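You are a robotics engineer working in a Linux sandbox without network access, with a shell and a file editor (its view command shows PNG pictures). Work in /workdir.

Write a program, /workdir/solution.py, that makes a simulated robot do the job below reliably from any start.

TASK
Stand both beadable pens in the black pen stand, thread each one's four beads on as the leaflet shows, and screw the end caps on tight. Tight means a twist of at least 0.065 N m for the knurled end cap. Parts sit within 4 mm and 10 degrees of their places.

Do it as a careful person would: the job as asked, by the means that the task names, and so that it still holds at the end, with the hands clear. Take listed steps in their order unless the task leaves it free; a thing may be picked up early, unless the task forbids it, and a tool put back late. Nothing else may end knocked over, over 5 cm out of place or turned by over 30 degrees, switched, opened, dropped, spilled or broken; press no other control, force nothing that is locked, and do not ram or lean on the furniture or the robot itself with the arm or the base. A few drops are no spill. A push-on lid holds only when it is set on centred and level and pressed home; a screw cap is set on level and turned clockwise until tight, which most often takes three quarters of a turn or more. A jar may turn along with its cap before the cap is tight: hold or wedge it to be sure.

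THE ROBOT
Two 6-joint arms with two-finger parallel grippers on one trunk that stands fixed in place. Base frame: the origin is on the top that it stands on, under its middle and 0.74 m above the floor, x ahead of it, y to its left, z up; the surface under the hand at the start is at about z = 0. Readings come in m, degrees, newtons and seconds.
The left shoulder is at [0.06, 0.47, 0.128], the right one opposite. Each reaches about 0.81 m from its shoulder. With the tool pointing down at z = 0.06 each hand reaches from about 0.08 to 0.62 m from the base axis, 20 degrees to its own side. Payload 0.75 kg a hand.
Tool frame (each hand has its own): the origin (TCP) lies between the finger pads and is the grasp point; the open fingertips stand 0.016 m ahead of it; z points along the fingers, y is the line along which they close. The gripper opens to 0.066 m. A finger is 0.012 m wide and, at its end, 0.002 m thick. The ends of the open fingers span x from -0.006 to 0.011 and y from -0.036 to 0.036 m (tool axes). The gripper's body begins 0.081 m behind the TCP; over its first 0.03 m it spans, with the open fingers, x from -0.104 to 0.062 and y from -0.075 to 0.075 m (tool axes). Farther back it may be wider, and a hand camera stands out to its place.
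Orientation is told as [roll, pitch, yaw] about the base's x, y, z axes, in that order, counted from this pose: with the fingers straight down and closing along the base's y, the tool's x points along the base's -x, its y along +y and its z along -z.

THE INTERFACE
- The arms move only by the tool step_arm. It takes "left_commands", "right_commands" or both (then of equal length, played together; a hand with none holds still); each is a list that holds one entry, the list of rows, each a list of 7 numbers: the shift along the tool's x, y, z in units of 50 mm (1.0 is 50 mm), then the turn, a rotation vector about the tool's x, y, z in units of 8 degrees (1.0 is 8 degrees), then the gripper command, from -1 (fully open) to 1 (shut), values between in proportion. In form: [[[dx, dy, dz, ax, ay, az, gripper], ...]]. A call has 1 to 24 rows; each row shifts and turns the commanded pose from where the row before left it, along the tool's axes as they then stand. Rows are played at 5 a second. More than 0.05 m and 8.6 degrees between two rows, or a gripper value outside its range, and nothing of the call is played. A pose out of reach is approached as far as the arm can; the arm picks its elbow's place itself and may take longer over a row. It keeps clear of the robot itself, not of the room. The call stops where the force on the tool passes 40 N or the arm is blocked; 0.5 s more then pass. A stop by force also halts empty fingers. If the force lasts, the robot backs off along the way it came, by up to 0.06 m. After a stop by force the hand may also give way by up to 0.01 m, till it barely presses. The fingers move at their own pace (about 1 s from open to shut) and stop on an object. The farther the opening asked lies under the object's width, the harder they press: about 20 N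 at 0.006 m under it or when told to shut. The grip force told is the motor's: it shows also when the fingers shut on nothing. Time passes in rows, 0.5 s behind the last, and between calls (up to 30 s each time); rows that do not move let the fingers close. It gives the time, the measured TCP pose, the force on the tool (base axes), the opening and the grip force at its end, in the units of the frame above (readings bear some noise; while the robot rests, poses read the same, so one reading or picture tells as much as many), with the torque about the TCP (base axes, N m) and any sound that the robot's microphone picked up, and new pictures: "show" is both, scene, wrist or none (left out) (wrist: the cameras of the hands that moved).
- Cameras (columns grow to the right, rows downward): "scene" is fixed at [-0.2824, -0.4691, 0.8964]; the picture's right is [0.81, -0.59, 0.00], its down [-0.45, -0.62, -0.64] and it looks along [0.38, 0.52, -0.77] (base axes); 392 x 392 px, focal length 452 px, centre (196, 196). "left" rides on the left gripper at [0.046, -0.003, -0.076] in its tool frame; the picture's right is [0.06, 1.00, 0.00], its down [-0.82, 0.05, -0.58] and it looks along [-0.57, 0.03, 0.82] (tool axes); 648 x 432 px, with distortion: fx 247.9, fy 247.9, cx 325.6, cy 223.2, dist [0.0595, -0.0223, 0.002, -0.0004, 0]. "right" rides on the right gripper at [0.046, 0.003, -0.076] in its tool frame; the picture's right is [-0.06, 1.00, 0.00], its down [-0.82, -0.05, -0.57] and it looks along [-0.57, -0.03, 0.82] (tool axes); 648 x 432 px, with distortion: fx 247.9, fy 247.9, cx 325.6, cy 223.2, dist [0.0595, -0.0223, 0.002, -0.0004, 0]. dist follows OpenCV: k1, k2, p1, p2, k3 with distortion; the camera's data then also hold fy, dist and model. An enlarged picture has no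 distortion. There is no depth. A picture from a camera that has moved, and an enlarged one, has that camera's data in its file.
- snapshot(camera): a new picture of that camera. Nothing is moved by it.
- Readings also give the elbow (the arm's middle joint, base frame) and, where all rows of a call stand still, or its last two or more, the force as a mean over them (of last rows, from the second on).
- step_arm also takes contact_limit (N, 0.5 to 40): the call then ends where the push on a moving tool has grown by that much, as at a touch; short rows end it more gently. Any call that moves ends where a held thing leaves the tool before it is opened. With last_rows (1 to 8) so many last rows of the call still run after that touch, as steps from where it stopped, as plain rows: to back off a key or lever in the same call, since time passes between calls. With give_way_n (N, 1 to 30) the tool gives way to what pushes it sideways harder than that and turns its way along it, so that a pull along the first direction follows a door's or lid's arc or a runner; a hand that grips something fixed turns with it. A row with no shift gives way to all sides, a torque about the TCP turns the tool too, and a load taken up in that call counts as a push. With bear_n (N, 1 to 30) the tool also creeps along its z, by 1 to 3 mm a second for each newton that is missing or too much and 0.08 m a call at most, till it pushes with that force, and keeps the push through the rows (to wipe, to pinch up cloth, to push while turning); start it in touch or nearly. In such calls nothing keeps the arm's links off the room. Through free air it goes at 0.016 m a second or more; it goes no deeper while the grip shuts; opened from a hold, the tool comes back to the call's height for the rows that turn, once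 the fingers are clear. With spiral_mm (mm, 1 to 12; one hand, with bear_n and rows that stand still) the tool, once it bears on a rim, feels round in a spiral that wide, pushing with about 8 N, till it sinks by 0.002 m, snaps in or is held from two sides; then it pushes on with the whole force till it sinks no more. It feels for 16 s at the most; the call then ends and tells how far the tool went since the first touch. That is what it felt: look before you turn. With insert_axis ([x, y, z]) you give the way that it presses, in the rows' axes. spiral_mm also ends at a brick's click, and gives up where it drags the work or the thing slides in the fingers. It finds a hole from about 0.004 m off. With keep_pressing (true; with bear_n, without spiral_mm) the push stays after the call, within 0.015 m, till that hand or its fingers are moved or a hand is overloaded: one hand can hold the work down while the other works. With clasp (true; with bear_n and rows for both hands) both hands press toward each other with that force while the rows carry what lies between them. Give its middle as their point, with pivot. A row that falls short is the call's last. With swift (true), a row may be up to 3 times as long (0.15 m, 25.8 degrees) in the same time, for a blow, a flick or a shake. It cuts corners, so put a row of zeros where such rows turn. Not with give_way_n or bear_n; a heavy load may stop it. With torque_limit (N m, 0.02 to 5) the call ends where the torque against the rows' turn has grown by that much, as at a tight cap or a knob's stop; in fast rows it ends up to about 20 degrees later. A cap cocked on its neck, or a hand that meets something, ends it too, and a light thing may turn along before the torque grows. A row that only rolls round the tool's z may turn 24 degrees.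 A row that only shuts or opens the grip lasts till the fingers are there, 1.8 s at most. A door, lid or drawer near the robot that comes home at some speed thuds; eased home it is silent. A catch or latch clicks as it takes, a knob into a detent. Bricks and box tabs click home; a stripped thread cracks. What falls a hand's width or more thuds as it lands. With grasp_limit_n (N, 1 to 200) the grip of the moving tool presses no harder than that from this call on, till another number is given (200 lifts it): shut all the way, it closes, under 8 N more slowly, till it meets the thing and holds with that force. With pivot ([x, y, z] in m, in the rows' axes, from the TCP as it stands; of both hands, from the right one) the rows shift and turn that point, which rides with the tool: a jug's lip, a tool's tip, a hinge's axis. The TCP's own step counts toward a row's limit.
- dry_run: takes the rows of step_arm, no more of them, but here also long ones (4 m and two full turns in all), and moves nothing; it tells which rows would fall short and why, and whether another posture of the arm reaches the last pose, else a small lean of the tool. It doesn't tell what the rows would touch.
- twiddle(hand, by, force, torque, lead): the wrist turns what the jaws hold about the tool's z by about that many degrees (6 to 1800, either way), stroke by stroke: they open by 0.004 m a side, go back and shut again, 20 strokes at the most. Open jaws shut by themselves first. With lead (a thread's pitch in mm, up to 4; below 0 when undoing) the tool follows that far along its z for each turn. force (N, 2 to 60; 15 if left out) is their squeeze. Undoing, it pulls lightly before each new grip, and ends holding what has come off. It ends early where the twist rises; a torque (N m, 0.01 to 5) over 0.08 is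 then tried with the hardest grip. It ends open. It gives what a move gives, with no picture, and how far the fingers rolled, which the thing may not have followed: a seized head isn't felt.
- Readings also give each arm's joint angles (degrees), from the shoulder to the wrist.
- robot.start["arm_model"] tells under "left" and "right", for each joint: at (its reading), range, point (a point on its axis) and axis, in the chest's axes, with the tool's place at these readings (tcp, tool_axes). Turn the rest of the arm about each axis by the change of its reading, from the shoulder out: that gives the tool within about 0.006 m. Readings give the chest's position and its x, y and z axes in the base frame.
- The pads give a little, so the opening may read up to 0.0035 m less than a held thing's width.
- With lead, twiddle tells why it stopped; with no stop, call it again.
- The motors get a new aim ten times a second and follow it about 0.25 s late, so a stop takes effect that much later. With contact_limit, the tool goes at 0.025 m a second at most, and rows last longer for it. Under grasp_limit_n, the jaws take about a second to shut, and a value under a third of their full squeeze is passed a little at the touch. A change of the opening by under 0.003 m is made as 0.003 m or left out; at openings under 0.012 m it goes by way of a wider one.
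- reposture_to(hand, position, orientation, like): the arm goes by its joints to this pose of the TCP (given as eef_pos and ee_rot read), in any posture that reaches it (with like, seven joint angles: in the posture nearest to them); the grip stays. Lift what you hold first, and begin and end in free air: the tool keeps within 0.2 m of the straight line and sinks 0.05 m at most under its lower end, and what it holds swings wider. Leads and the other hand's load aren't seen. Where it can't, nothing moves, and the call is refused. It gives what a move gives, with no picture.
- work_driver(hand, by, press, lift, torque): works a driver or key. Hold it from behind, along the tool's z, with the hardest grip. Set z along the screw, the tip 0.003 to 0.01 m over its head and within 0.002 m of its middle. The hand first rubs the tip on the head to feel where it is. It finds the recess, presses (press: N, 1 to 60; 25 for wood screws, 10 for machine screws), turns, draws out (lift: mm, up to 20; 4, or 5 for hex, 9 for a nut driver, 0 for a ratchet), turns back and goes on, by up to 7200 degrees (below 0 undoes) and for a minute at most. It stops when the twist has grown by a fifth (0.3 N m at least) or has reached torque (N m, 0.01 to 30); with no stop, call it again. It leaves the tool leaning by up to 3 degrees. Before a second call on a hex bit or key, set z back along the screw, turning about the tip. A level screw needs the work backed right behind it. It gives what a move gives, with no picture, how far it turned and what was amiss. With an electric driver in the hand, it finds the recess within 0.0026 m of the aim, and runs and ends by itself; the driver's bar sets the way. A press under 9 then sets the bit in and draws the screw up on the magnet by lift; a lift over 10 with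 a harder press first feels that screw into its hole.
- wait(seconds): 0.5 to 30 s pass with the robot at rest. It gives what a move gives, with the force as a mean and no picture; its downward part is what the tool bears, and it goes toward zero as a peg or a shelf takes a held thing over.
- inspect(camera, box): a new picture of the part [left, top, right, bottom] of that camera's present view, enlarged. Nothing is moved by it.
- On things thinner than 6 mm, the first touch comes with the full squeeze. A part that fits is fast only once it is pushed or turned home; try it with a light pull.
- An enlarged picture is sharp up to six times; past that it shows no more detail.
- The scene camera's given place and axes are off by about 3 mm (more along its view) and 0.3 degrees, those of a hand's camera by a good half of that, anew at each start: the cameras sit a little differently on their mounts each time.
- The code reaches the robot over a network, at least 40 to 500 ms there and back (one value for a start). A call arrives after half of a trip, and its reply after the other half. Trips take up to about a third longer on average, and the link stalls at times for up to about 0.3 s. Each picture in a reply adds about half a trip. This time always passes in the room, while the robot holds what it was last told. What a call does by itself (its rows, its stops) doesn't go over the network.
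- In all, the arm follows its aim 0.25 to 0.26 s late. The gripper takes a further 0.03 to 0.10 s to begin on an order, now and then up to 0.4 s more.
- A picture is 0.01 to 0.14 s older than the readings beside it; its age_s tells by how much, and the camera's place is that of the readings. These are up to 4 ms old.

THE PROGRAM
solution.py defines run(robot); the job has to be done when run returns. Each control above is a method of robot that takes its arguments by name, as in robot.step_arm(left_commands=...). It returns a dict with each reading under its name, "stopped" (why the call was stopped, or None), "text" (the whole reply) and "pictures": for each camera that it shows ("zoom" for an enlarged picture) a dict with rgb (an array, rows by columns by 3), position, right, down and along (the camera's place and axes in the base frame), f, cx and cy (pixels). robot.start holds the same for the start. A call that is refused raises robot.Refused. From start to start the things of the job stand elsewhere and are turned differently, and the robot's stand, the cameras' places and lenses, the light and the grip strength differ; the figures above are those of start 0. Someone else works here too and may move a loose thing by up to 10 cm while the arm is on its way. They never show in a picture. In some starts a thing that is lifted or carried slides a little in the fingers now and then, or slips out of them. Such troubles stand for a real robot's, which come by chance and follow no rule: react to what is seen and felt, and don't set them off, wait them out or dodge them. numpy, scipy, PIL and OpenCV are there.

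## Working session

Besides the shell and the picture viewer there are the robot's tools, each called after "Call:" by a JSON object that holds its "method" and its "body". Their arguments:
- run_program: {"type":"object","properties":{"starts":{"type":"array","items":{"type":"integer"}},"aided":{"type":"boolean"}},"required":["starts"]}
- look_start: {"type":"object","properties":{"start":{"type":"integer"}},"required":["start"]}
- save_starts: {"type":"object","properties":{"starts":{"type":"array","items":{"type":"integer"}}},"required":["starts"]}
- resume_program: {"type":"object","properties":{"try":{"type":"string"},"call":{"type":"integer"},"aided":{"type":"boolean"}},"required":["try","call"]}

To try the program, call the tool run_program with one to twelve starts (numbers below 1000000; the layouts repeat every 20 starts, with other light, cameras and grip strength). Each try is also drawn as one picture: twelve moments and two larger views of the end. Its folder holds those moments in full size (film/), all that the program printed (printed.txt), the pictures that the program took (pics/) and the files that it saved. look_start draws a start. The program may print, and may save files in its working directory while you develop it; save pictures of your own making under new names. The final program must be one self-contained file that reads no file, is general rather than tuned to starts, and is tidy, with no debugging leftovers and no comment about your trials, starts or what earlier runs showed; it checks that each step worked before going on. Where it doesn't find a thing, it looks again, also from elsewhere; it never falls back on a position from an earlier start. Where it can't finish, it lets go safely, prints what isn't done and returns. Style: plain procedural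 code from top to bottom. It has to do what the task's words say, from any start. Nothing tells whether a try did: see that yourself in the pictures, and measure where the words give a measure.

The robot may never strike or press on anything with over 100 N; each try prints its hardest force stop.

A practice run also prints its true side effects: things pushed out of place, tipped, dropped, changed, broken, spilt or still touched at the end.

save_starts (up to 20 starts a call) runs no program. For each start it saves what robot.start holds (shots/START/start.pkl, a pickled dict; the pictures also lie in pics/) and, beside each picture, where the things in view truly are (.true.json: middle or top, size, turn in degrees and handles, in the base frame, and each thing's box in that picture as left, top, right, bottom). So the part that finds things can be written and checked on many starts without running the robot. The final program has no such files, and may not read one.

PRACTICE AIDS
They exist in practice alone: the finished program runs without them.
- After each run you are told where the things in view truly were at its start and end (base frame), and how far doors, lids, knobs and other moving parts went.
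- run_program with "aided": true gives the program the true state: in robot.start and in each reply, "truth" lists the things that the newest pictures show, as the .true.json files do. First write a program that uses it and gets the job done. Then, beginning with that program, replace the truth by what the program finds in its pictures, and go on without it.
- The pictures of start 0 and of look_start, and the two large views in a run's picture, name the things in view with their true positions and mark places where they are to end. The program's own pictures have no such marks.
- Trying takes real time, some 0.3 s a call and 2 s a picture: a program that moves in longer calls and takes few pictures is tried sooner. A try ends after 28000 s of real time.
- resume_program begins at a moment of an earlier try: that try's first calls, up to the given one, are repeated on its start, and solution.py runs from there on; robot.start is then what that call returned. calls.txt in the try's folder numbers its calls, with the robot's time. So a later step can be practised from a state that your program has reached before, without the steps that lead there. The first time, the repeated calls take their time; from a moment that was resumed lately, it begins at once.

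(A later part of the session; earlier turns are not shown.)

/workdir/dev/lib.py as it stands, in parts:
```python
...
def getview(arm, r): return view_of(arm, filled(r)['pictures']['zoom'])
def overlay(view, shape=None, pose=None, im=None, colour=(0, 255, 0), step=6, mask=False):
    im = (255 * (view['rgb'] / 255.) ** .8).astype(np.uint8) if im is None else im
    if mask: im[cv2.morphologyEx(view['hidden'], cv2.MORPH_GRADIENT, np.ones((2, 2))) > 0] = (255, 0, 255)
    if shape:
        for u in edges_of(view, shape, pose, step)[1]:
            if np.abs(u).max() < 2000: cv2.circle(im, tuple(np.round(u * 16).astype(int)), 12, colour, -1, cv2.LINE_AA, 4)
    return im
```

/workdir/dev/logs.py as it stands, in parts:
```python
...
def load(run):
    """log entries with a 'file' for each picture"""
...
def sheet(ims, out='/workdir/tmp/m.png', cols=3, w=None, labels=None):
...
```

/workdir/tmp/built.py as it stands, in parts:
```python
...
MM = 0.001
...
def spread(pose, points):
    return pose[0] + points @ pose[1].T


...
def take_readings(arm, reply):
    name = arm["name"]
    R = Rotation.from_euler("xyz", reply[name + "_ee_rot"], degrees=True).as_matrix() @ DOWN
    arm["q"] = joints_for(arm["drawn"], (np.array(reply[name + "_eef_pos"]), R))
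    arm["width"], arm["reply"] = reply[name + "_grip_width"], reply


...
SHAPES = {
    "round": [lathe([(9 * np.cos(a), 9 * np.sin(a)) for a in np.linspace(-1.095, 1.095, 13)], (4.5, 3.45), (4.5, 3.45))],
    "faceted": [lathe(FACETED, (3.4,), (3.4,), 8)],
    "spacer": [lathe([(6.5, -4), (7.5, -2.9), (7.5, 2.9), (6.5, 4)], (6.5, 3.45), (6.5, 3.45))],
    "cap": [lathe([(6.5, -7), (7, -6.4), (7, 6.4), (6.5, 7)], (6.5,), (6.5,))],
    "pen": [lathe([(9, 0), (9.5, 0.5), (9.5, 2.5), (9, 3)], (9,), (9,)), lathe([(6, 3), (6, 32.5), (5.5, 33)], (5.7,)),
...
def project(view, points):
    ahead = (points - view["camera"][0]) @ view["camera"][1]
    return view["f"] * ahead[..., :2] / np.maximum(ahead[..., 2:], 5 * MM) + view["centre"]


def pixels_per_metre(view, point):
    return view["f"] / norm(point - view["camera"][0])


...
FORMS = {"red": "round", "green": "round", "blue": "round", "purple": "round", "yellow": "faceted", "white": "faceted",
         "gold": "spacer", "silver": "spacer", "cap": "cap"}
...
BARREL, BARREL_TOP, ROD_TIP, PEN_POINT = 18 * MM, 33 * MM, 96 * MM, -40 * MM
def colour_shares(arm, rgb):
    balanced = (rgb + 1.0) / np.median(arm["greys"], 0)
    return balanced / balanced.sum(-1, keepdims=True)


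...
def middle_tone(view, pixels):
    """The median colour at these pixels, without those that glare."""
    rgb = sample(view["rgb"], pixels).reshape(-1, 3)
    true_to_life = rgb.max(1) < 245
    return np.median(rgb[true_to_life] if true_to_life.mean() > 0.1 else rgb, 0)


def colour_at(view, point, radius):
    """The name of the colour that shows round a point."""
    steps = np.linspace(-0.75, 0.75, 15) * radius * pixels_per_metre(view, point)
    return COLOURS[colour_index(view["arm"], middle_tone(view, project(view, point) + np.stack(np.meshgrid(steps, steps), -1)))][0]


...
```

```bash
cd /workdir/dev; python3 show.py 022_start2 -,spot,trim,metal,lower,examine | cut -c1-260
```

```text
51 c50 t94 stand 0.79 0.55 (215.7 -18.7 0.6)
122 c80 t112 step pink pink
123 c80 t112 grasp pink cost 0.53 left (257.4 186.5 76.0) yaw15 p-0 open 32
127 c83 t123 pen pink n=1 (255.9 185.3 49.4) t0/az-170 share 0.78 col True
135 c87 t129 closed pink False w10.9 (2.1 0.3 25.9) lean1 skew1
138 c89 t131 pen pink n=1 (254.3 186.3 109.6) t1/az-17 share 0.87 col True
139 c89 t131 load pink (2.0 0.4 24.3) lean-0 skew0 w10.9
141 c89 t131 mount pink left yaw-76 p-0 holds True
144 c91 t134 pen pink n=1 (215.4 20.7 109.8) t1/az75 share 0.49 col True
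145 c91 t134 load pink (0.6 -0.4 25.6) lean1 skew1 w10.9
147 c92 t134 hover stand 0.57 (0.3 0.3 0.1) [-0.03 -0.    0.87]
161 c97 t140 mount pink left yaw-74 p1 holds True
164 c99 t140 pen pink n=1 (215.4 22.4 112.1) t2/az-62 share 0.48 col True
165 c99 t140 load pink (1.4 -0.6 25.9) lean-2 skew1 w10.9
167 c100 t140 hover stand 0.54 (-0.1 -0.2 -0.2) [ 0.02 -0.   -0.  ]
191 c114 t157 pen pink n=2 (214.8 21.9 47.9) t1/az97 share 0.49 col True
192 c114 t157 pen pink n=2 (214.6 23.0 74.1) t0/az64 share 0.27 col False
194 c114 t157 step teal teal
195 c114 t157 grasp teal cost 0.56 right (256.7 -190.5 76.0) yaw75 p-0 open 32
200 c118 t166 pen teal n=1 (256.2 -191.2 49.0) t0/az-171 share 0.82 col True
208 c122 t172 closed teal False w10.9 (2.0 -0.7 25.3) lean2 skew1
211 c124 t174 pen teal n=1 (255.4 -192.9 108.5) t1/az53 share 0.80 col False
213 c124 t174 mount teal right yaw74 p2 holds True
216 c126 t176 pen teal n=1 (215.9 -59.4 113.2) t1/az72 share 0.79 col True
217 c126 t176 load teal (2.8 -0.4 24.3) lean1 skew-0 w10.9
219 c127 t176 hover stand 0.85 (-0.0 1.0 -0.8) [ 0.01 -0.01 -0.18]
252 c145 t197 pen teal n=2 (215.3 -58.2 47.1) t0/az79 share 0.88 col True
253 c145 t197 pen teal n=2 (215.6 -56.6 75.4) t1/az-101 share 0.27 col False
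255 c145 t197 step blue teal
261 c149 t207 examined blue (251.4 95.4 5.7) t0/az-90 hole 0.61
262 c149 t207 grasp blue cost 2.27 right (251.4 96.6 19.6) yaw90 p-10 open 32
271 c157 t225 sight blue moved (-1.3 3.5 1.1) t0/az-90->t0/az92 score 77 share 0.87 blue
280 c161 t230 closed blue False w15.9 (2.7 0.7 14.1) lean-10 skew0
283 c163 t231 sight blue moved (0.8 0.8 -0.3) t1/az73->t0/az-154 score 63 share 0.93 blue
284 c163 t231 load blue (1.9 -0.8 14.6) lean-9 skew1 w15.9
286 c163 t231 mount blue right yaw60 p-9 holds True
294 c170 t238 pen teal n=3 (216.1 -57.9 46.3) t0/az99 share 0.63 col True
296 c171 t238 sight blue moved (-0.3 -0.2 -0.0) t0/az47->t1/az18 score 65 share 0.92 blue
297 c171 t238 load blue (2.2 -0.6 14.6) lean-10 skew0 w15.9
326 c183 t250 sight blue moved (-0.1 -0.7 1.6) t0/az99->t1/az108 score 57 share 0.82 blue
328 c183 t250 step purple pink
333 c186 t253 examined purple (138.4 -140.3 14.3) t0/az-90 hole 0.43
334 c186 t253 grasp purple cost 0.81 right (139.0 -141.4 24.6) yaw-60 p-10 open 32
340 c191 t262 sight purple moved (0.1 -0.1 -0.2) t0/az-90->t1/az90 score 93 share 0.96 purple
349 c195 t267 closed purple False w16.4 (3.2 -0.3 9.9) lean-11 skew0
352 c197 t269 sight purple moved (0.3 0.9 0.4) t1/az90->t1/az81 score 70 share 0.91 purple
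353 c197 t269 load purple (3.7 0.7 9.4) lean-11 skew0 w16.4
355 c197 t269 mount purple right yaw75 p-11 holds True
364 c205 t280 pen pink n=3 (216.6 22.4 47.2) t0/az99 share 0.59 col True
366 c206 t280 sight purple moved (1.0 -0.4 -1.0) t0/az-148->t1/az-129 score 55 share 0.86 purple
367 c206 t280 load purple (4.0 -0.3 10.4) lean-11 skew1 w16.4
396 c218 t291 sight purple moved (0.1 -0.5 0.5) t0/az99->t0/az132 score 61 share 0.80 purple
398 c218 t291 step yellow teal
404 c222 t297 examined white (242.1 -123.5 13.8) t0/az-90 hole 0.15
409 c224 t300 examined silver (249.1 -251.4 10.8) t0/az-90 hole 0.16
413 c226 t301 examined cap (193.6 -262.6 15.5) t0/az-90 hole 0.99
418 c229 t308 examined cap (223.0 175.4 13.8) t0/az-90 hole 1.00
423 c231 t310 examined gold (180.2 272.6 4.8) t0/az-90 hole 0.36
514 c275 t360 examined yellow (320.1 185.5 8.5) t1/az175 hole 0.21
515 c275 t360 grasp yellow cost 1.60 left (319.3 184.8 19.8) yaw-140 p-10 open 32
522 c281 t374 sight yellow moved (-1.5 -1.4 0.6) t1/az175->t1/az-125 score 125 share 0.91 yellow
529 c284 t378 closed yellow False w16.4 (2.7 -0.5 9.7) lean-11 skew-1
532 c286 t379 sight yellow moved (-1.4 1.1 0.3) t1/az-89->t1/az-119 score 115 share 0.87 yellow
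533 c286 t379 load yellow (2.3 -1.7 9.5) lean-11 skew-1 w16.3
535 c286 t379 mount yellow left yaw-75 p-11 holds True
543 c293 t388 pen teal n=3 (216.2 -59.0 47.3) t3/az103 share 0.13 col True
551 c300 t402 stand 0.82 0.71 (215.7 -20.4 -1.6)
553 c300 t402 mount yellow left yaw-75 p-11 holds True
560 c306 t411 pen teal n=3 (215.2 -62.4 48.7) t0/az-80 share 0.65 col True
562 c307 t411 sight yellow moved (0.1 1.4 -0.5) t0/az-117->t1/az-69 score 116 share 0.91 yellow
563 c307 t411 load yellow (3.7 -1.2 9.8) lean-12 skew-0 w16.3
592 c319 t422 sight yellow moved (-0.5 1.0 0.6) t0/az-80->t1/az-74 score 118 share 0.81 yellow
594 c319 t422 step gold pink
595 c319 t422 grasp gold cost 0.56 left (180.2 269.6 18.8) yaw-90 p-0 open 32
602 c324 t429 sight gold moved (-1.2 0.2 0.3) t0/az-90->t1/az-114 score 103 share 0.92 gold
612 c328 t434 closed gold False w13.9 (3.1 0.1 14.5) lean0 skew-1
616 c330 t436 sight gold moved (-1.3 0.4 0.6) t1/az-54->t1/az-128 score 65 share 0.90 gold
618 c330 t436 load gold (3.5 -1.3 13.9) lean-0 skew-1 w13.9
620 c330 t436 mount gold left yaw-75 p-0 holds True
628 c337 t445 pen pink n=3 (216.0 18.1 47.4) t0/az-106 share 0.49 col True
631 c338 t445 sight gold moved (0.1 0.2 -0.4) t0/az-80->t1/az-36 score 62 share 1.00 gold
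633 c338 t445 load gold (3.7 -1.2 14.3) lean-0 skew-1 w13.3
659 c348 t454 sight gold moved (-0.2 0.2 1.3) t0/az-106->t0/az-151 score 61 share 0.76 gold
662 c348 t454 step silver teal
663 c348 t454 grasp silver cost 0.54 right (251.2 -249.3 24.8) yaw45 p-0 open 32
669 c352 t464 sight silver moved (-0.2 0.2 -0.4) t0/az-90->t0/az25 score 81 share 0.87 silver
677 c355 t468 closed silver False w14.0 (2.7 0.0 12.5) lean1 skew0
681 c357 t469 sight silver moved (0.6 0.0 0.4) t0/az28->t1/az66 score 67 share 0.90 silver
683 c357 t469 load silver (2.3 -0.4 12.0) lean1 skew0 w14.0
685 c357 t469 mount silver right yaw60 p1 holds True
693 c364 t476 pen teal n=3 (216.3 -60.1 47.8) t3/az-107 share 0.14 col True
701 c371 t491 stand 0.75 0.85 (215.6 -18.5 -1.2)
703 c371 t491 mount silver right yaw60 p1 holds True
710 c377 t499 pen teal n=3 (216.2 -57.3 46.9) t0/az-177 share 0.45 col True
713 c378 t499 sight silver moved (-0.2 -0.4 -0.5) t0/az-18->t0/az13 score 52 share 0.96 silver
715 c378 t499 load silver (2.7 -0.4 12.6) lean1 skew0 w14.0
747 c391 t511 sight silver moved (0.6 0.4 1.4) t0/az-177->t1/az92 score 72 share 0.77 silver
750 c391 t511 step white pink
751 c391 t511 grasp white cost 0.81 right (241.1 -123.2 25.2) yaw165 p-10 open 32
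757 c396 t519 sight white moved (0.1 -0.2 -0.5) t0/az-90->t0/az95 score 131 share 0.92 white
764 c399 t523 closed white False w16.1 (3.2 0.5 10.2) lean-11 skew1
767 c401 t524 sight white moved (0.1 0.2 0.3) t1/az103->t1/az95 score 93 share 0.87 white
768 c401 t524 load white (3.2 -0.3 9.9) lean-11 skew-0 w16.1
770 c401 t524 mount white right yaw75 p-11 holds True
778 c408 t533 pen pink n=3 (216.4 22.3 46.8) t0/az117 share 0.61 col True
780 c409 t533 sight white moved (-0.0 0.1 -0.8) t0/az14->t0/az43 score 80 share 0.92 white
781 c409 t533 load white (3.2 -0.2 10.7) lean-11 skew-0 w16.1
810 c421 t544 sight white moved (0.3 -0.0 1.1) t0/az117->t0/az99 score 93 share 0.86 white
812 c421 t544 step green teal
817 c424 t547 examined green (180.9 -204.1 14.0) t0/az-90 hole 0.46
818 c424 t547 grasp green cost 0.37 right (182.4 -201.5 24.0) yaw60 p-0 open 32
822 c427 t551 sight green moved (-0.3 0.1 0.1) t0/az-90->t1/az85 score 110 share 0.95 green
829 c430 t555 closed green False w16.9 (3.0 0.3 8.7) lean0 skew0
832 c432 t557 sight green moved (0.6 -0.6 -0.2) t1/az96->t1/az85 score 66 share 0.87 green
833 c432 t557 load green (3.3 -0.8 8.9) lean0 skew-0 w16.9
835 c432 t557 mount green right yaw75 p0 holds True
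843 c439 t564 pen teal n=3 (215.9 -56.9 47.6) t0/az13 share 0.55 col True
845 c440 t564 sight green moved (-0.6 -0.5 -0.8) t0/az48->t1/az71 score 54 share 0.68 green
846 c440 t564 load green (3.9 -0.3 9.7) lean-0 skew-0 w16.9
867 c448 t572 sight green moved (-0.2 0.1 0.2) t0/az13->t0/az99 score 75 share 0.84 green
869 c448 t572 step red pink
875 c452 t580 examined red (253.5 235.6 15.0) t0/az-90 hole 0.53
876 c452 t580 grasp red cost 0.52 left (253.5 232.6 25.0) yaw-90 p-0 open 32
880 c455 t585 sight red moved (-1.2 -0.0 0.3) t0/az-90->t1/az-120 score 118 share 0.98 red
887 c458 t589 closed red False w15.9 (2.3 0.7 9.0) lean0 skew-1
890 c460 t590 sight red moved (-1.4 -0.1 -0.7) t1/az-120->t2/az-115 score 61 share 0.83 red
891 c460 t590 load red (2.2 -1.3 9.7) lean-1 skew-2 w15.9
893 c460 t590 mount red left yaw-75 p-1 holds True
901 c467 t598 pen pink n=3 (215.5 20.6 45.1) t1/az106 share 0.16 col True
909 c474 t612 stand 0.84 0.74 (215.9 -20.5 -1.2)
911 c474 t612 mount red left yaw-75 p-1 holds True
918 c480 t621 pen pink n=3 (215.5 18.5 48.1) t0/az-58 share 0.47 col True
920 c481 t621 sight red moved (0.4 -0.3 -2.6) t0/az-55->t1/az-52 score 34 share 0.47 red
922 c481 t621 mount red left yaw-75 p-1 holds True
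929 c487 t626 pen pink n=3 (215.6 18.3 48.4) t0/az-57 share 0.49 col True
931 c488 t626 sight red moved (0.7 -1.3 -3.0) t0/az-85->t2/az38 score 35 share 0.69 red
933 c488 t626 mount red left None holds True
934 c488 t626 set down red cost 0.92 (117.5 39.3 18.6) yaw165 p-0
952 c501 t644 examined red (116.1 39.1 7.6) t1/az180 hole 0.72
953 c501 t644 grasp red cost 0.56 left (113.2 39.9 17.6) yaw165 p-0 open 32
958 c505 t649 sight red moved (-0.2 0.0 0.4) t1/az180->t1/az127 score 113 share 0.97 red
965 c508 t653 closed red False w15.9 (3.0 0.8 8.4) lean-1 skew-1
968 c510 t654 sight red moved (0.1 0.6 -0.2) t1/az130->t1/az-170 score 66 share 0.77 red
969 c510 t654 load red (2.9 -0.6 8.7) lean-1 skew-1 w15.9
971 c510 t654 mount red left yaw-75 p-1 holds True
973 t656 STOP step_arm stopped in row 1 (left hand): the held thing left the tool; the commanded pose is now the measured one
975 c512 t656 LOST red (113.5 37.6 84.0)
1003 c528 t676 examined red (118.6 39.7 6.7) t0/az-90 hole 1.30
1004 c528 t676 grasp red cost 0.54 left (119.4 36.8 16.7) yaw-75 p-0 open 32
1010 c533 t685 sight red moved (-1.2 -2.5 2.1) t0/az-90->t0/az-26 score 97 share 0.94 red
1027 c541 t693 closed red False w16.8 (2.5 -0.2 10.5) lean-1 skew-0
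1030 c543 t694 sight red moved (-1.1 -0.3 -1.6) t1/az94->t0/az-79 score 51 share 0.77 red
1031 c543 t694 load red (2.6 -1.1 12.2) lean-2 skew-1 w16.6
1033 c543 t694 mount red left yaw-75 p-2 holds True
1041 c550 t701 pen pink n=3 (215.7 18.3 48.2) t0/az-65 share 0.50 col True
1043 c551 t701 sight red moved (0.1 0.3 0.8) t1/az72->t1/az71 score 59 share 0.68 red
1044 c551 t701 load red (2.9 -1.0 11.4) lean-2 skew-0 w16.6
1081 c567 t716 sight red moved (-0.3 -0.1 1.1) t0/az-65->t0/az-81 score 89 share 0.86 red
1083 c567 t716 step cap teal
1092 c573 t725 grasp cap cost 0.55 right (193.8 -262.2 26.5) yaw60 p-0 open 32
1099 c579 t739 sight cap moved (0.1 -1.1 0.4) t0/az-90->t3/az-90 score 69 share 0.55 cap
1106 c582 t743 closed cap False w13.3 (0.7 0.6 10.9) lean3 skew-2
1109 c584 t745 sight cap moved (0.3 -0.8 -0.3) t2/az-139->t3/az-80 score 33 share 0.69 cap
1111 c584 t745 mount cap right yaw60 p-0 holds True
1118 c590 t752 pen teal n=3 (216.1 -57.3 49.2) t2/az-93 share 0.25 col True
1126 c597 t766 stand 0.72 0.85 (215.6 -18.7 -1.1)
1128 c597 t766 mount cap right yaw60 p-0 holds True
1135 c603 t774 pen teal n=3 (216.5 -57.1 47.5) t0/az129 share 0.48 col True
1137 c604 t774 sight cap moved (0.5 -0.0 -1.2) t3/az-121->t2/az-147 score 33 share 0.65 cap
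1139 c604 t774 mount cap right yaw60 p-0 holds True
1146 c610 t779 pen teal n=3 (216.3 -57.3 47.3) t0/az85 share 0.54 col True
1148 c611 t779 sight cap moved (0.5 -0.0 -2.5) t3/az-121->t1/az-91 score 28 share 0.71 cap
1150 c611 t779 mount cap right None holds True
1151 c611 t779 set down cap cost 0.82 (118.7 -60.0 18.6) yaw180 p3
1170 c625 t801 examined cap (119.1 -61.8 6.2) t0/az-90 hole 1.00
1171 c625 t801 grasp cap cost 0.36 right (118.9 -61.3 17.2) yaw120 p-0 open 32
1177 c630 t808 sight cap moved (0.3 0.3 0.6) t0/az-90->t1/az118 score 67 share 0.82 cap
1190 c636 t814 closed cap False w12.9 (-0.9 -0.6 10.6) lean0 skew0
1193 c638 t816 sight cap moved (0.1 -0.0 0.7) t1/az79->t1/az-136 score 34 share 0.76 cap
1195 c638 t816 mount cap right yaw60 p-0 holds True
1204 c646 t825 pen teal n=3 (216.3 -57.3 47.2) t0/az81 share 0.54 col True
1206 c647 t825 sight cap moved (0.5 -0.4 0.8) t0/az-156->t1/az-87 score 47 share 0.72 cap
1207 c647 t825 load cap (-0.7 -0.6 9.8) lean1 skew-1 w12.9
1226 c654 t888 twiddle fingers rolled: 720.0
1227 t915 STOP twiddle the twist at the wrist rose to the torque asked for
1228 c655 t915 twiddle fingers rolled: 335.0 | stopped: the twist at the wrist rose to the torque asked for
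1232 c658 t918 sight cap moved (-0.7 0.4 1.7) t0/az81->t1/az115 score 84 share 0.90 cap
1234 c658 t918 step cap pink
1235 c658 t918 grasp cap cost 0.71 left (223.5 175.6 24.8) yaw15 p-0 open 32
1241 c663 t929 sight cap moved (0.1 1.2 1.4) t0/az-90->t0/az-140 score 70 share 0.68 cap
1260 c672 t938 closed cap False w13.4 (1.0 -0.5 12.6) lean-0 skew-0
1263 c674 t939 sight cap moved (0.4 0.8 0.4) t1/az150->t1/az160 score 39 share 0.80 cap
1265 c674 t939 mount cap left yaw-75 p-0 holds True
1273 c681 t948 pen pink n=3 (215.8 18.0 48.8) t3/az99 share 0.19 col True
1281 c688 t962 stand 0.78 0.70 (216.2 -20.5 -1.1)
1283 c688 t962 mount cap left yaw-75 p-0 holds True
1290 c694 t970 pen pink n=3 (215.6 18.1 48.6) t0/az-82 share 0.64 col True
1292 c695 t970 sight cap moved (-0.9 -1.0 -0.6) t1/az127->t1/az3 score 34 share 0.76 cap
1294 c695 t970 mount cap left yaw-75 p-0 holds True
1301 c701 t976 pen pink n=3 (215.6 17.9 48.2) t0/az-76 share 0.54 col True
1303 c702 t976 sight cap moved (-1.4 -0.8 -0.6) t0/az124->t1/az-35 score 40 share 0.75 cap
1304 c702 t976 load cap (0.6 -1.6 13.1) lean-1 skew1 w13.0
1331 c713 t1034 twiddle fingers rolled: 720.0
1332 t1067 STOP twiddle the twist at the wrist rose to the torque asked for
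1333 c714 t1067 twiddle fingers rolled: 245.0 | stopped: the twist at the wrist rose to the torque asked for
1337 c717 t1070 sight cap moved (-0.9 1.0 1.2) t0/az-76->t1/az-77 score 88 share 0.76 cap
cpu 60 pictures 241
```

```bash
cd /workdir/dev; cat logs.py lib.py; python3 - <<'E'
from logs import *
L=load('022_start1')
for i in range(688,698):
    e=L[i]
    if e[2]: print(i,e[0],e[2]['text'][:900]); print()
E
```

```text
import pickle, glob, numpy as np, cv2, os
np.set_printoptions(precision=2, suppress=True, linewidth=200)
def load(run):
    """log entries with a 'file' for each picture"""
    d = run if os.path.isdir(run) else '/workdir/runs/' + run
    if os.path.exists(d + '/log2.pkl'): return pickle.load(open(d + '/log2.pkl', 'rb'))
    L = pickle.load(open(d + '/log.pkl', 'rb'))
    files = {int(cv2.imread(f)[::7, ::7].sum()): os.path.abspath(f) for f in sorted(glob.glob(d + '/pics/*.png'))}
    for e in L:
        if e[2]:
            for c in e[2].get('pictures', {}).values(): c['file'] = files.get(c['sum'])
    pickle.dump(L, open(d + '/log2.pkl', 'wb'))
    return L
def filled(r):
    r = dict(r)
    if 'pictures' in r: r['pictures'] = {k: dict(c, rgb=cv2.imread(c['file'])[..., ::-1].copy()) for k, c in r['pictures'].items()}
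    return r
def sheet(ims, out='/workdir/tmp/m.png', cols=3, w=None, labels=None):
    if w: ims = [cv2.resize(i, (w, int(i.shape[0] * w / i.shape[1])), interpolation=cv2.INTER_AREA if i.shape[1] > w else cv2.INTER_CUBIC) for i in ims]
    H = max(i.shape[0] for i in ims); W = max(i.shape[1] for i in ims)
    M = np.zeros((H * ((len(ims) + cols - 1) // cols), W * cols, 3), np.uint8)
    for k, i in enumerate(ims):
        i = np.clip(i, 0, 255).astype(np.uint8)
        if i.ndim == 2: i = np.dstack([i] * 3)
        M[k // cols * H:k // cols * H + i.shape[0], k % cols * W:k % cols * W + i.shape[1]] = i
        if labels:
            for j, line in enumerate(str(labels[k]).split('\n')):
                for th, c in ((2, (0, 0, 0)), (1, (255, 255, 0))): cv2.putText(M, line, (k % cols * W + 2, k // cols * H + 10 + 11 * j), 0, 0.36, c, th, cv2.LINE_AA)
    cv2.imwrite(out, M[..., ::-1])
import glob, types, sys
from logs import *
src = ''.join(open(f).read() for f in sorted(glob.glob('/workdir/dev/src/*.py')))
open('/workdir/tmp/built.py', 'w').write(src)
exec(compile(src, '/workdir/tmp/built.py', 'exec'), globals())
def arms_of(L):
    robot = types.SimpleNamespace(start=L[0][2])
    return {n: new_arm(robot, n) for n in ('left', 'right')}
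def views_of(L, arms=None):
    """(index, last note, arm, picture entry) for each inspect, with the arms' readings kept up to date"""
    arms = arms or arms_of(L); tag = None
    for i, e in enumerate(L):
        if e[0] == 'note': tag = e[1]
        elif 'left_eef_pos' in e[2]:
            for a in arms.values(): take_readings(a, e[2])
        elif e[0] == 'inspect': yield i, tag, arms[e[1]['camera']], e[2]
def getview(arm, r): return view_of(arm, filled(r)['pictures']['zoom'])
def overlay(view, shape=None, pose=None, im=None, colour=(0, 255, 0), step=6, mask=False):
    im = (255 * (view['rgb'] / 255.) ** .8).astype(np.uint8) if im is None else im
    if mask: im[cv2.morphologyEx(view['hidden'], cv2.MORPH_GRADIENT, np.ones((2, 2))) > 0] = (255, 0, 255)
    if shape:
        for u in edges_of(view, shape, pose, step)[1]:
            if np.abs(u).max() < 2000: cv2.circle(im, tuple(np.round(u * 16).astype(int)), 12, colour, -1, cv2.LINE_AA, 4)
    return im
691 step_arm clock: 465.4
left_eef_pos: [0.2491, 0.4583, 0.3063]
left_ee_rot: [-6.0, 2.3, 0.4]
left_force: [0.5, -0.2, 0.2]
left_mean force: [0.28, 0.03, 0.23]
left_moment: [-0.01, 0.02, -0.01]
left_grip_width: 0.0304
left_gripper_force: 0.1
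left_joint angles: [-2.7, -28.5, 0.0, 102.1, 6.2, 108.8, -0.3]
left_elbow: [-0.0308, 0.466, 0.4198]
right_eef_pos: [0.0423, -0.2748, 0.0706]
right_ee_rot: [1.0, -29.8, 5.7]
right_force: [-0.3, 0.4, 0.1]
right_mean force: [-0.57, 0.95, -0.17]
right_moment: [0.02, 0.03, 0.01]
right_grip_width: 0.0317
right_gripper_force: 0.0
right_joint angles: [122.5, -14.4, 0.0, 143.6, -29.2, 67.2, 131.9]
right_elbow: [0.069, -0.484, 0.4331]
right joints allow a turn about the tool's z of: [40.0, -300.0]
chest position: [-0.0001, 0.0002, 0.1281]
chest axes: [[1.0, 0.0, 0.0], [0.0, 1.0, 0.0], [0.0, 0.0, 1.0]]

692 step_arm clock: 466.6
left_eef_pos: [0.2491, 0.4583, 0.3063]
left_ee_rot: [-6.0, 2.3, 0.4]
left_force: [1.1, -1.1, -0.2]
left_moment: [0.01, -0.01, -0.05]
left_grip_width: 0.0304
left_gripper_force: 0.0
left_joint angles: [-2.7, -28.5, 0.0, 102.1, 6.2, 108.8, -0.3]
left_elbow: [-0.0308, 0.466, 0.4198]
right_eef_pos: [0.063, -0.2809, 0.0539]
right_ee_rot: [0.0, -30.5, 27.7]
right_force: [-1.7, 0.5, -0.5]
right_moment: [-0.01, 0.03, -0.06]
right_grip_width: 0.0317
right_gripper_force: 0.1
right_joint angles: [121.5, -21.6, 0.0, 154.1, -37.6, 56.1, 117.6]
right_elbow: [0.089, -0.517, 0.4288]
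right joints allow a turn about the tool's z of: [50.0, -290.0]
chest position: [-0.0001, 0.0002, 0.1281]
chest axes: [[1.0, 0.0, 0.0], [0.0, 1.0, 0.0], [0.0, 0.0, 1.0]]

693 inspect 5.38 times; it has an f, cx and cy of its own

695 step_arm clock: 467.7
left_eef_pos: [0.2491, 0.4583, 0.3063]
left_ee_rot: [-6.0, 2.3, 0.4]
left_force: [0.0, 0.3, -0.3]
left_moment: [-0.01, 0.02, -0.06]
left_grip_width: 0.0304
left_gripper_force: 0.0
left_joint angles: [-2.7, -28.5, 0.0, 102.1, 6.2, 108.8, -0.3]
left_elbow: [-0.0308, 0.466, 0.4198]
right_eef_pos: [0.0727, -0.2773, 0.036]
right_ee_rot: [0.1, -30.3, 28.1]
right_force: [-0.9, 0.3, 0.8]
right_moment: [-0.03, -0.05, 0.01]
right_grip_width: 0.0317
right_gripper_force: 0.0
right_joint angles: [117.6, -18.2, 0.0, 156.2, -41.3, 49.7, 118.9]
right_elbow: [0.077, -0.5029, 0.4321]
right hand out of reach, approached as far as the arm can: row 2 (row 2: the arm would meet the robot's body; short by 0.003 m and 0.0 degrees)
right joints allow a turn about the tool's z of: [0.0, -110.0]
chest position: [-0.0001, 0.0002, 0.1281]
chest axes: [[1.0, 0.0, 0.0], [0.0, 1.0, 0.0], [0.0, 0.0, 1.0]]

697 step_arm clock: 468.4
left_eef_pos: [0.2491, 0.4583, 0.3063]
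left_ee_rot: [-6.0, 2.3, 0.4]
left_force: [0.3, -0.5, 1.3]
left_mean force: [0.09, -0.2, -0.11]
left_moment: [-0.02, 0.0, 0.04]
left_grip_width: 0.0304
left_gripper_force: 0.0
left_joint angles: [-2.7, -28.5, 0.0, 102.1, 6.2, 108.8, -0.3]
left_elbow: [-0.0308, 0.466, 0.4198]
right_eef_pos: [0.0729, -0.2774, 0.0356]
right_ee_rot: [0.0, -30.2, 28.1]
right_force: [-1.0, -0.4, 0.7]
right_mean force: [-0.66, 0.22, 0.76]
right_moment: [0.01, 0.0, 0.01]
right_grip_width: 0.0317
right_gripper_force: 0.1
right_joint angles: [117.6, -18.1, 0.0, 156.2, -41.3, 49.6, 118.9]
right_elbow: [0.0769, -0.5019, 0.432]
right joints allow a turn about the tool's z of: [0.0, -110.0]
chest position: [-0.0001, 0.0002, 0.1281]
chest axes: [[1.0, 0.0, 0.0], [0.0, 1.0, 0.0], [0.0, 0.0, 1.0]]
```

```bash
cd /workdir/dev; cat an_gold.py; cat > rb.py <<'E'
"""rebuild(run): yields (index, note, views since the last note, world) for the notes of a run"""
from lib import *
import lib
lib.note=lambda *a: None
def rebuild(run,kinds,lo=0,hi=10**9):
    L=load(run)
    world=pickle.loads(next(e[1] for e in L if e[0]=='state')); pics=[]; loadnow=None
    arms={a['name']:a for a in world['arms']}; last=L[0][2]
    for i,e in enumerate(L):
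        if e[0]=='state':
            world=pickle.loads(e[1]); arms={a['name']:a for a in world['arms']}
        elif e[0]=='note':
            if e[1][0] in kinds and lo<=i<=hi:
                def get(n=1,pics=list(pics),arms=arms):
                    out=[]
                    for cam,r,rd in pics[-n:]:
                        take_readings(arms[cam],rd); out.append(getview(arms[cam],r))
                    return out
                yield i,e[1],get,world
        elif e[0]=='inspect': pics.append((e[1]['camera'],e[2],last))
        elif 'left_eef_pos' in e[2]: last=e[2]
E
cat > an_load.py <<'E'
from rb import *
ims=[];labs=[]
for i,a,get,w in rebuild('022_start2',['sight']):
    if i in (890,920,931,968,1030,1043,1109,1137,1148,1193,1206,1263,1292,1303,845,713):
        v=get()[0]; f=FORMS[a[1]]
        im=overlay(v,SHAPES[f],a[3],mask=True)
        c=project(v,a[3][0]).astype(int); r=int(pixels_per_metre(v,a[3][0])*.017)
        im=cv2.getRectSubPix(im,(2*r,2*r),(float(c[0]),float(c[1])))
        ims.append(im); labs.append('%d %s sc%.0f sh%.2f'%(i,a[1],a[4],a[5]))
sheet(ims,cols=4,w=310,labels=labs)
E
python3 an_load.py
```

```text
from an_parts import *
ims=[];labs=[]
def add(v,c,lab):
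    p=patch_of(v,c); g=np.median(v['arm']['greys'],0)
    steps=np.linspace(-0.75,0.75,15)*6*MM*pixels_per_metre(v,c)
    rgb=sample(v['rgb'],project(v,c)+np.stack(np.meshgrid(steps,steps),-1)).reshape(-1,3); ok=rgb.max(1)<245
    m=np.median(rgb[ok] if ok.mean()>.1 else rgb,0); b=(m+1)/g; b/=b.sum()
    ims.append(cv2.resize(p['rgb'],(140,140))); labs.append('%s\n%.2f %.2f %s\n%s'%(lab,b[0],b[1],colour_at(v,c,6*MM),g.round()))
for run,key,t,c,vs in cases():
    if 'spacer' in key:
        for v in vs: add(v,c,run+key[:4])
def state_before(L,i):
    return pickle.loads([e for e in L[:i] if e[0]=='state'][-1][1]) if any(e[0]=='state' for e in L[:i]) else pickle.loads([e for e in L if e[0]=='state'][0][1])
for run in ('020_start1','020_start2'):
    L=load(run)
    for i,e in enumerate(L):
        if e[0]=='note' and ((e[1][0]=='spot' and e[1][2] in('gold','silver') and e[1][3]>0) or (e[1][0]=='examine' and e[1][1] in('gold','silver'))):
            w=state_before(L,i); arm=[a for a in w['arms'] if a['name']==L[i-1][1]['camera']][0]; arm['width']=.066
            add(getview(arm,L[i-1][2]),e[1][1] if e[1][0]=='spot' else e[1][2][0],run[-2:]+' %d'%i)
print(len(ims)); sheet(ims[:54],cols=9,labels=labs)
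```

View /workdir/tmp/m.png

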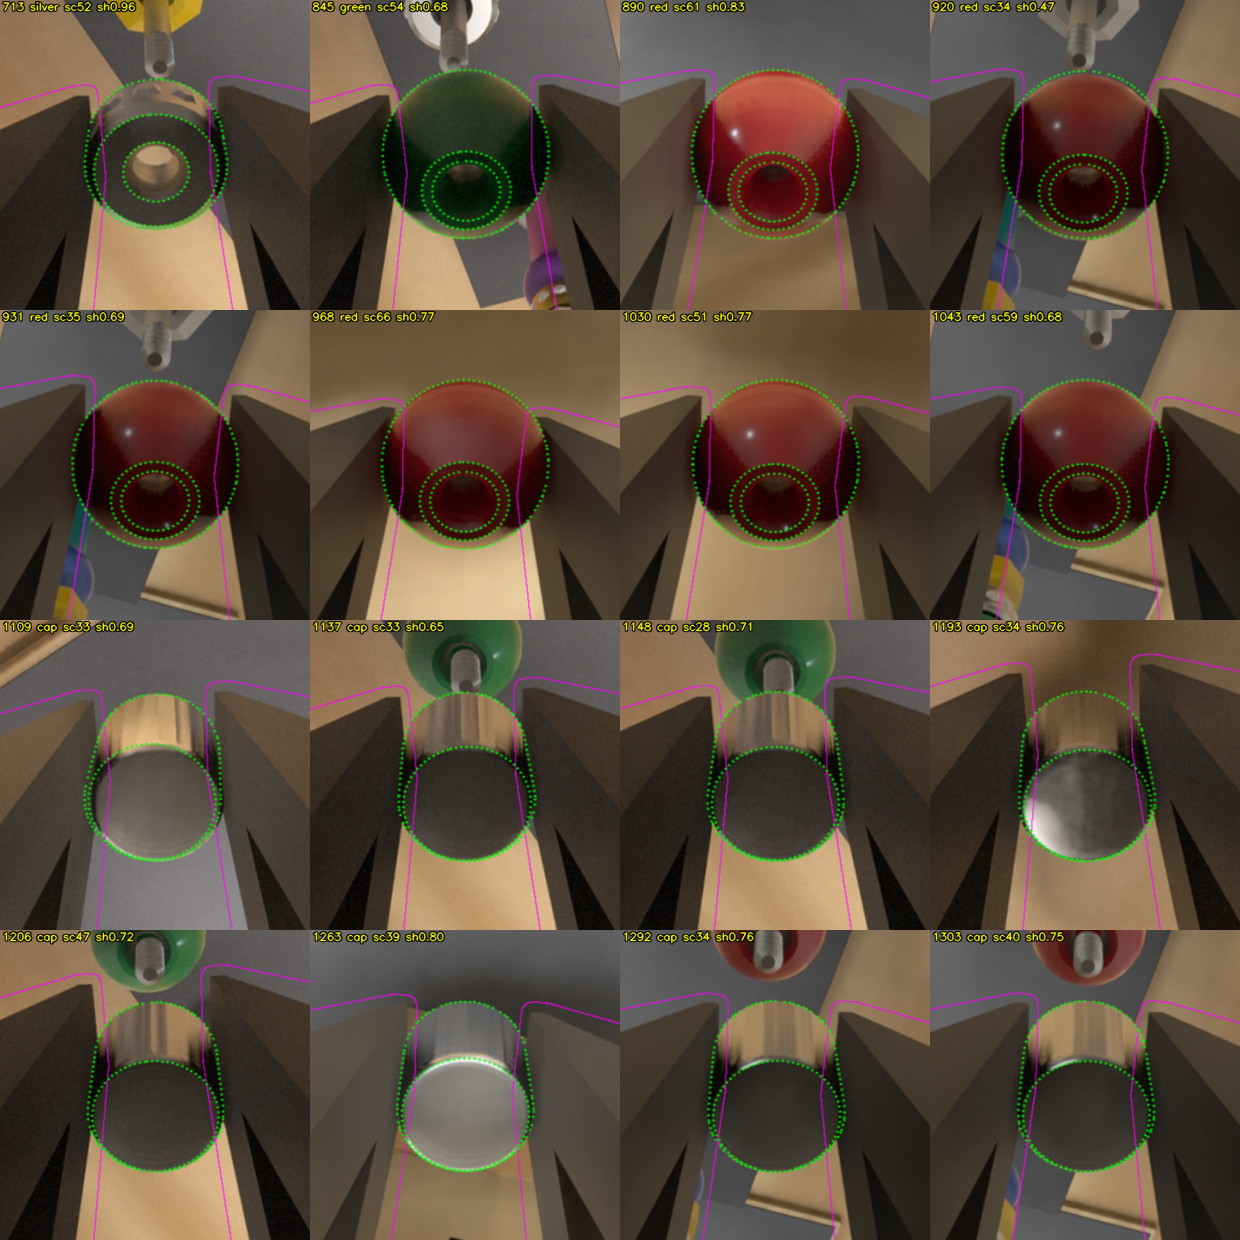

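```bash
cd /workdir/runs; ls; ls 022_start2 | head -20; cat 022_start2/printed.txt | tail -30; tail -5 022_start2/calls.txt | cut -c1-300; cd ../dev; for s in 3 4; do python3 show.py 022_start$s -,spot,trim,metal,lower,examine | cut -c1-200 | head -50; done
```

```text
002_start1
003_start1
004_start1
005_start1
006_start1
007_start1
008_start1
008_start21
009_start1
010_start2
011_start1
012_start1
013_start1
014_start1
015_start1
016_start1
017_start14
018_start9
019_start104
019_start107
019_start112
019_start115
019_start116
020_start1
020_start2
021_start1
021_start2
021_start3
021_start4
022_start1
022_start2
022_start3
022_start4
calls.txt
film
film.png
log.pkl
log2.pkl
pics
printed.txt
solution.py
Both pens are beaded and their caps are tight.
714 1067.1 s twiddle
715 1068.7 s step_arm
716 1069.5 s reposture_to
717 1069.7 s inspect
718 1074.0 s step_arm
50 c49 t107 stand 0.82 0.75 (153.2 -45.4 -0.1)
125 c83 t140 step pink pink
126 c83 t140 grasp pink cost 0.59 left (202.2 130.5 76.0) yaw-165 p-0 open 32
131 c87 t162 pen pink n=1 (203.7 130.9 48.4) t0/az27 share 0.78 col True
139 c91 t169 closed pink False w10.8 (3.1 -0.5 26.4) lean0 skew-1
142 c93 t172 pen pink n=1 (204.2 131.6 111.5) t0/az-165 share 0.84 col True
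143 c93 t172 load pink (3.4 -0.8 23.3) lean-0 skew-1 w10.8
145 c93 t172 mount pink left yaw-86 p-0 holds True
148 c95 t175 pen pink n=1 (160.4 -4.3 110.6) t1/az21 share 0.85 col True
149 c95 t175 load pink (4.3 -0.3 25.5) lean-0 skew-1 w10.8
151 c96 t175 hover stand 0.94 (-0.2 -1.4 -0.8) [ 0.14 -0.04  0.25]
180 c112 t199 pen pink n=2 (160.3 -6.6 47.3) t0/az-68 share 0.83 col True
181 c112 t199 pen pink n=2 (160.4 -6.8 74.4) t0/az126 share 0.28 col False
183 c112 t199 step teal teal
184 c112 t199 grasp teal cost 0.39 right (206.4 -247.7 76.0) yaw-0 p-0 open 32
189 c116 t210 pen teal n=1 (204.3 -247.0 48.7) t0/az26 share 0.75 col True
197 c120 t217 closed teal False w11.2 (3.0 0.2 26.4) lean-1 skew2
200 c122 t220 pen teal n=1 (205.6 -247.2 108.4) t1/az-28 share 0.80 col True
201 c122 t220 load teal (2.5 -0.6 26.2) lean-2 skew1 w11.2
203 c122 t220 mount teal right yaw80 p-2 holds True
206 c124 t223 pen teal n=1 (145.0 -87.6 113.0) t1/az-95 share 0.78 col False
208 c124 t223 mount teal right yaw80 p-2 holds True
211 c126 t225 pen teal n=1 (145.2 -87.2 112.9) t0/az-93 share 0.76 col False
213 c126 t225 mount teal right yaw80 p-2 holds True
216 c128 t227 pen teal n=1 (145.1 -87.2 114.2) t1/az-93 share 0.78 col False
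218 c128 t227 mount teal right None holds True
219 c128 t227 set down teal cost 13.08 (-15.2 -261.6 46.6) yaw165 p-50
230 c136 t245 grasp teal cost 0.88 right (-14.7 -262.8 44.2) yaw-15 p30 open 32
232 c137 t247 grasp teal cost 0.88 right (-14.7 -262.8 44.2) yaw-15 p30 open 32
234 c138 t248 grasp teal cost 0.88 right (-14.7 -262.8 44.2) yaw-15 p30 open 32
236 c139 t249 grasp teal cost 0.88 right (-14.7 -262.8 44.2) yaw-15 p30 open 32
238 c140 t251 grasp teal cost 0.88 right (-14.7 -262.8 44.2) yaw-15 p30 open 32
240 c141 t252 grasp teal cost 0.88 right (-14.7 -262.8 44.2) yaw-15 p30 open 32
cpu 20 pictures 55
52 c51 t100 stand 0.78 0.67 (257.0 -41.0 0.2)
121 c81 t122 step pink pink
122 c81 t122 grasp pink cost 0.70 left (303.6 134.8 76.0) yaw15 p-0 open 32
126 c84 t134 pen pink n=1 (300.6 132.8 49.3) t0/az-162 share 0.78 col True
134 c88 t140 closed pink False w10.8 (2.4 0.3 24.5) lean1 skew1
137 c90 t142 pen pink n=1 (299.3 131.1 109.1) t1/az-98 share 0.89 col True
138 c90 t142 load pink (3.5 -0.3 22.8) lean1 skew0 w10.8
140 c90 t142 mount pink left yaw-66 p1 holds True
143 c92 t146 pen pink n=1 (254.7 -0.4 111.9) t0/az83 share 0.87 col True
144 c92 t146 load pink (3.2 1.4 22.9) lean1 skew0 w10.8
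146 c93 t146 hover stand 0.88 (0.2 -1.1 -0.1) [-0.11 -0.02  0.15]
187 c115 t172 pen pink n=2 (253.5 -1.7 45.8) t0/az-131 share 0.88 col True
188 c115 t172 pen pink n=2 (253.3 -1.6 76.3) t0/az-86 share 0.32 col False
190 c115 t172 step teal teal
191 c115 t172 grasp teal cost 0.55 right (296.1 -244.2 76.0) yaw150 p-0 open 32
196 c119 t183 pen teal n=1 (297.7 -244.3 49.4) t0/az-160 share 0.81 col True
204 c123 t189 closed teal False w11.1 (2.9 0.5 26.2) lean0 skew-1
207 c125 t191 pen teal n=1 (298.3 -244.5 110.1) t1/az-128 share 0.84 col False
209 c125 t191 mount teal right yaw66 p0 holds True
212 c127 t195 pen teal n=1 (259.3 -83.4 114.4) t1/az25 share 0.75 col False
214 c127 t195 mount teal right yaw66 p0 holds True
217 c129 t196 pen teal n=1 (260.2 -82.6 116.4) t1/az6 share 0.76 col False
219 c129 t196 mount teal right yaw66 p0 holds True
222 c131 t197 pen teal n=1 (259.3 -83.4 113.1) t1/az8 share 0.77 col False
224 c131 t197 mount teal right None holds True
225 c131 t197 set down teal cost 10.21 (22.2 -176.2 45.7) yaw-120 p-50
235 c138 t211 grasp teal cost 1.20 right (23.5 -173.5 43.0) yaw60 p40 open 32
243 c145 t224 pen teal n=1 (12.7 -192.2 26.7) t51/az60 share 0.01 col False
244 c145 t224 grasp teal cost 1.20 right (23.5 -173.5 43.0) yaw60 p40 open 32
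248 c148 t226 pen teal n=1 (12.5 -192.0 27.6) t51/az60 share 0.02 col False
249 c148 t226 grasp teal cost 1.20 right (23.5 -173.5 43.0) yaw60 p40 open 32
253 c151 t229 pen teal n=1 (13.0 -192.4 27.3) t51/az60 share 0.02 col False
254 c151 t229 grasp teal cost 1.20 right (23.5 -173.5 43.0) yaw60 p40 open 32
258 c154 t231 pen teal n=1 (13.2 -192.8 27.8) t51/az60 share 0.06 col False
259 c154 t231 grasp teal cost 1.20 right (23.5 -173.5 43.0) yaw60 p40 open 32
263 c157 t233 pen teal n=1 (12.4 -192.7 28.0) t51/az60 share 0.02 col False
264 c157 t233 grasp teal cost 1.20 right (23.5 -173.5 43.0) yaw60 p40 open 32
268 c160 t235 pen teal n=1 (13.1 -192.2 27.4) t51/az60 share 0.02 col False
cpu 19 pictures 61
```

```bash
cd /workdir/dev; cat > an_pencol.py <<'E'
from rb import *
ims=[];labs=[]
for run in ('020_start1','020_start2','022_start1','022_start2','022_start3','022_start4'):
  for i,a,get,w in rebuild(run,['pen']):
    if a[5]<.45 or len(a[3])>4: continue
    for v in get(a[2])[-1:]:
        p=spread(a[4],Z*BARREL)
        steps = np.linspace(-0.75, 0.75, 15) * 4*MM * pixels_per_metre(v, p)
        rgb=middle_tone(v, project(v, p) + np.stack(np.meshgrid(steps, steps), -1))
        s=colour_shares(v['arm'],rgb)
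        print(run,i,a[1],'%.2f'%a[5],s,rgb,colour_at(v,p,4*MM))
        if len(ims)<20 and i%3==0: ims.append(overlay(v)); labs.append('%s %d'%(run,i))
sheet(ims,cols=4,w=320,labels=labs)
E
python3 an_pencol.py
```

```text
020_start1 105 pink 0.77 [0.43 0.25 0.32] [184. 100. 127.] pink
020_start1 117 pink 0.89 [0.47 0.24 0.29] [108.  53.  63.] pink
020_start1 123 pink 0.86 [0.48 0.25 0.26] [98. 49. 50.] pink
020_start1 142 pink 0.82 [0.48 0.25 0.27] [102.  51.  53.] pink
020_start1 161 pink 0.89 [0.48 0.26 0.27] [107.  55.  56.] pink
020_start2 111 pink 0.76 [0.44 0.24 0.32] [168.  93. 123.] pink
020_start2 121 pink 0.88 [0.48 0.24 0.29] [99. 49. 59.] pink
020_start2 127 pink 0.48 [0.49 0.25 0.26] [87. 44. 47.] pink
020_start2 148 pink 0.71 [0.49 0.24 0.27] [82. 40. 44.] pink
020_start2 173 pink 0.48 [0.46 0.24 0.3 ] [136.  69.  88.] pink
020_start2 182 teal 0.80 [0.18 0.42 0.4 ] [28. 64. 61.] teal
020_start2 193 teal 0.77 [0.29 0.4  0.32] [35. 47. 38.] white
020_start2 198 teal 0.75 [0.2  0.44 0.36] [18. 38. 32.] teal
020_start2 225 teal 0.87 [0.19 0.44 0.38] [26. 60. 53.] teal
020_start2 266 teal 0.64 [0.15 0.43 0.42] [32. 92. 92.] teal
020_start2 324 pink 0.72 [0.46 0.24 0.3 ] [128.  64.  83.] pink
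020_start2 347 pink 0.72 [0.44 0.25 0.3 ] [148.  81.  99.] pink
020_start2 370 pink 0.74 [0.46 0.24 0.3 ] [111.  56.  71.] pink
020_start2 768 teal 0.59 [0.17 0.27 0.56] [ 33.  51. 107.] blue
022_start1 119 pink 0.77 [0.44 0.24 0.32] [179.  97. 124.] pink
022_start1 130 pink 0.88 [0.47 0.24 0.29] [123.  60.  71.] pink
022_start1 136 pink 0.87 [0.48 0.25 0.26] [101.  51.  52.] pink
022_start1 170 pink 0.87 [0.48 0.24 0.29] [133.  64.  75.] pink
022_start1 179 teal 0.79 [0.15 0.42 0.43] [ 45. 126. 123.] teal
022_start1 192 teal 0.83 [0.13 0.45 0.42] [26. 89. 82.] teal
022_start1 198 teal 0.81 [0.21 0.43 0.35] [25. 51. 40.] teal
022_start1 236 teal 0.87 [0.12 0.45 0.43] [23. 84. 78.] teal
022_start1 270 teal 0.62 [0.19 0.4  0.41] [ 63. 132. 129.] teal
022_start1 339 pink 0.74 [0.37 0.31 0.31] [117.  97.  94.] white
022_start1 358 pink 0.75 [0.4  0.29 0.31] [121.  87.  92.] white
022_start1 377 pink 0.80 [0.4  0.29 0.31] [123.  87.  92.] white
022_start1 435 pink 0.63 [0.46 0.24 0.3 ] [112.  56.  69.] pink
022_start1 506 teal 0.67 [0.47 0.39 0.15] [168. 135.  50.] yellow
022_start1 577 pink 0.68 [0.38 0.21 0.41] [60. 32. 62.] purple
022_start2 127 pink 0.78 [0.44 0.24 0.32] [169.  94. 124.] pink
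022_start2 138 pink 0.87 [0.47 0.24 0.29] [95. 47. 58.] pink
022_start2 144 pink 0.49 [0.49 0.25 0.26] [98. 50. 53.] pink
022_start2 164 pink 0.48 [0.49 0.25 0.26] [89. 44. 48.] pink
022_start2 191 pink 0.49 [0.46 0.24 0.3 ] [136.  69.  89.] pink
022_start2 200 teal 0.82 [0.17 0.43 0.39] [25. 60. 56.] teal
022_start2 211 teal 0.80 [0.27 0.4  0.33] [39. 56. 46.] white
022_start2 216 teal 0.79 [0.21 0.44 0.36] [21. 43. 36.] teal
022_start2 252 teal 0.88 [0.19 0.44 0.38] [30. 68. 60.] teal
022_start2 294 teal 0.63 [0.15 0.43 0.42] [34. 95. 95.] teal
022_start2 364 pink 0.59 [0.44 0.25 0.3 ] [132.  72.  88.] pink
022_start2 560 teal 0.65 [0.2  0.29 0.51] [22. 33. 60.] blue
022_start2 628 pink 0.49 [0.37 0.2  0.43] [59. 31. 69.] purple
022_start3 131 pink 0.78 [0.46 0.25 0.29] [145.  74.  86.] pink
022_start3 142 pink 0.84 [0.49 0.25 0.26] [140.  68.  70.] pink
022_start3 148 pink 0.85 [0.49 0.25 0.27] [118.  56.  61.] pink
022_start3 180 pink 0.83 [0.47 0.24 0.28] [114.  55.  64.] pink
022_start3 189 teal 0.75 [0.13 0.43 0.44] [29. 91. 96.] teal
022_start3 200 teal 0.80 [0.12 0.46 0.42] [14. 53. 50.] teal
022_start3 206 teal 0.78 [0.26 0.41 0.33] [28. 44. 36.] green
022_start3 211 teal 0.76 [0.25 0.41 0.33] [26. 41. 34.] white
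022_start3 216 teal 0.78 [0.25 0.41 0.33] [26. 41. 34.] white
022_start4 126 pink 0.78 [0.43 0.25 0.32] [223. 120. 152.] pink
022_start4 137 pink 0.89 [0.47 0.24 0.3 ] [134.  64.  78.] pink
022_start4 143 pink 0.87 [0.47 0.25 0.28] [115.  57.  62.] pink
022_start4 187 pink 0.88 [0.47 0.24 0.29] [134.  63.  76.] pink
022_start4 196 teal 0.81 [0.21 0.4  0.39] [44. 82. 76.] teal
022_start4 207 teal 0.84 [0.24 0.41 0.35] [43. 71. 58.] white
022_start4 212 teal 0.75 [0.27 0.41 0.32] [36. 54. 40.] white
022_start4 217 teal 0.76 [0.26 0.41 0.33] [37. 56. 43.] white
022_start4 222 teal 0.77 [0.27 0.41 0.32] [43. 63. 48.] white
```

```bash
cd /workdir/dev; cat > an_lying.py <<'E'
from rb import *
ims=[];labs=[]
for run in ('020_start1','022_start4','022_start3'):
  n=0
  for i,a,get,w in rebuild(run,['pen']):
    if a[5]<.1 and n<2:
        v=get()[0]; ims.append(overlay(v)); labs.append('%s %d'%(run,i)); n+=1
  fs=sorted(glob.glob('/workdir/runs/%s/film/*.png'%run)); ims.append(cv2.imread(fs[-1])[...,::-1]); labs.append(fs[-1][-30:])
sheet(ims,cols=3,w=430,labels=labs)
E
python3 an_lying.py; ls ../runs/022_start4/film
```

```text
00_0s.png
01_22s.png
02_44s.png
03_58s.png
04_74s.png
05_90s.png
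06_111s.png
07_133s.png
08_157s.png
09_177s.png
10_211s.png
11_241s.png
```

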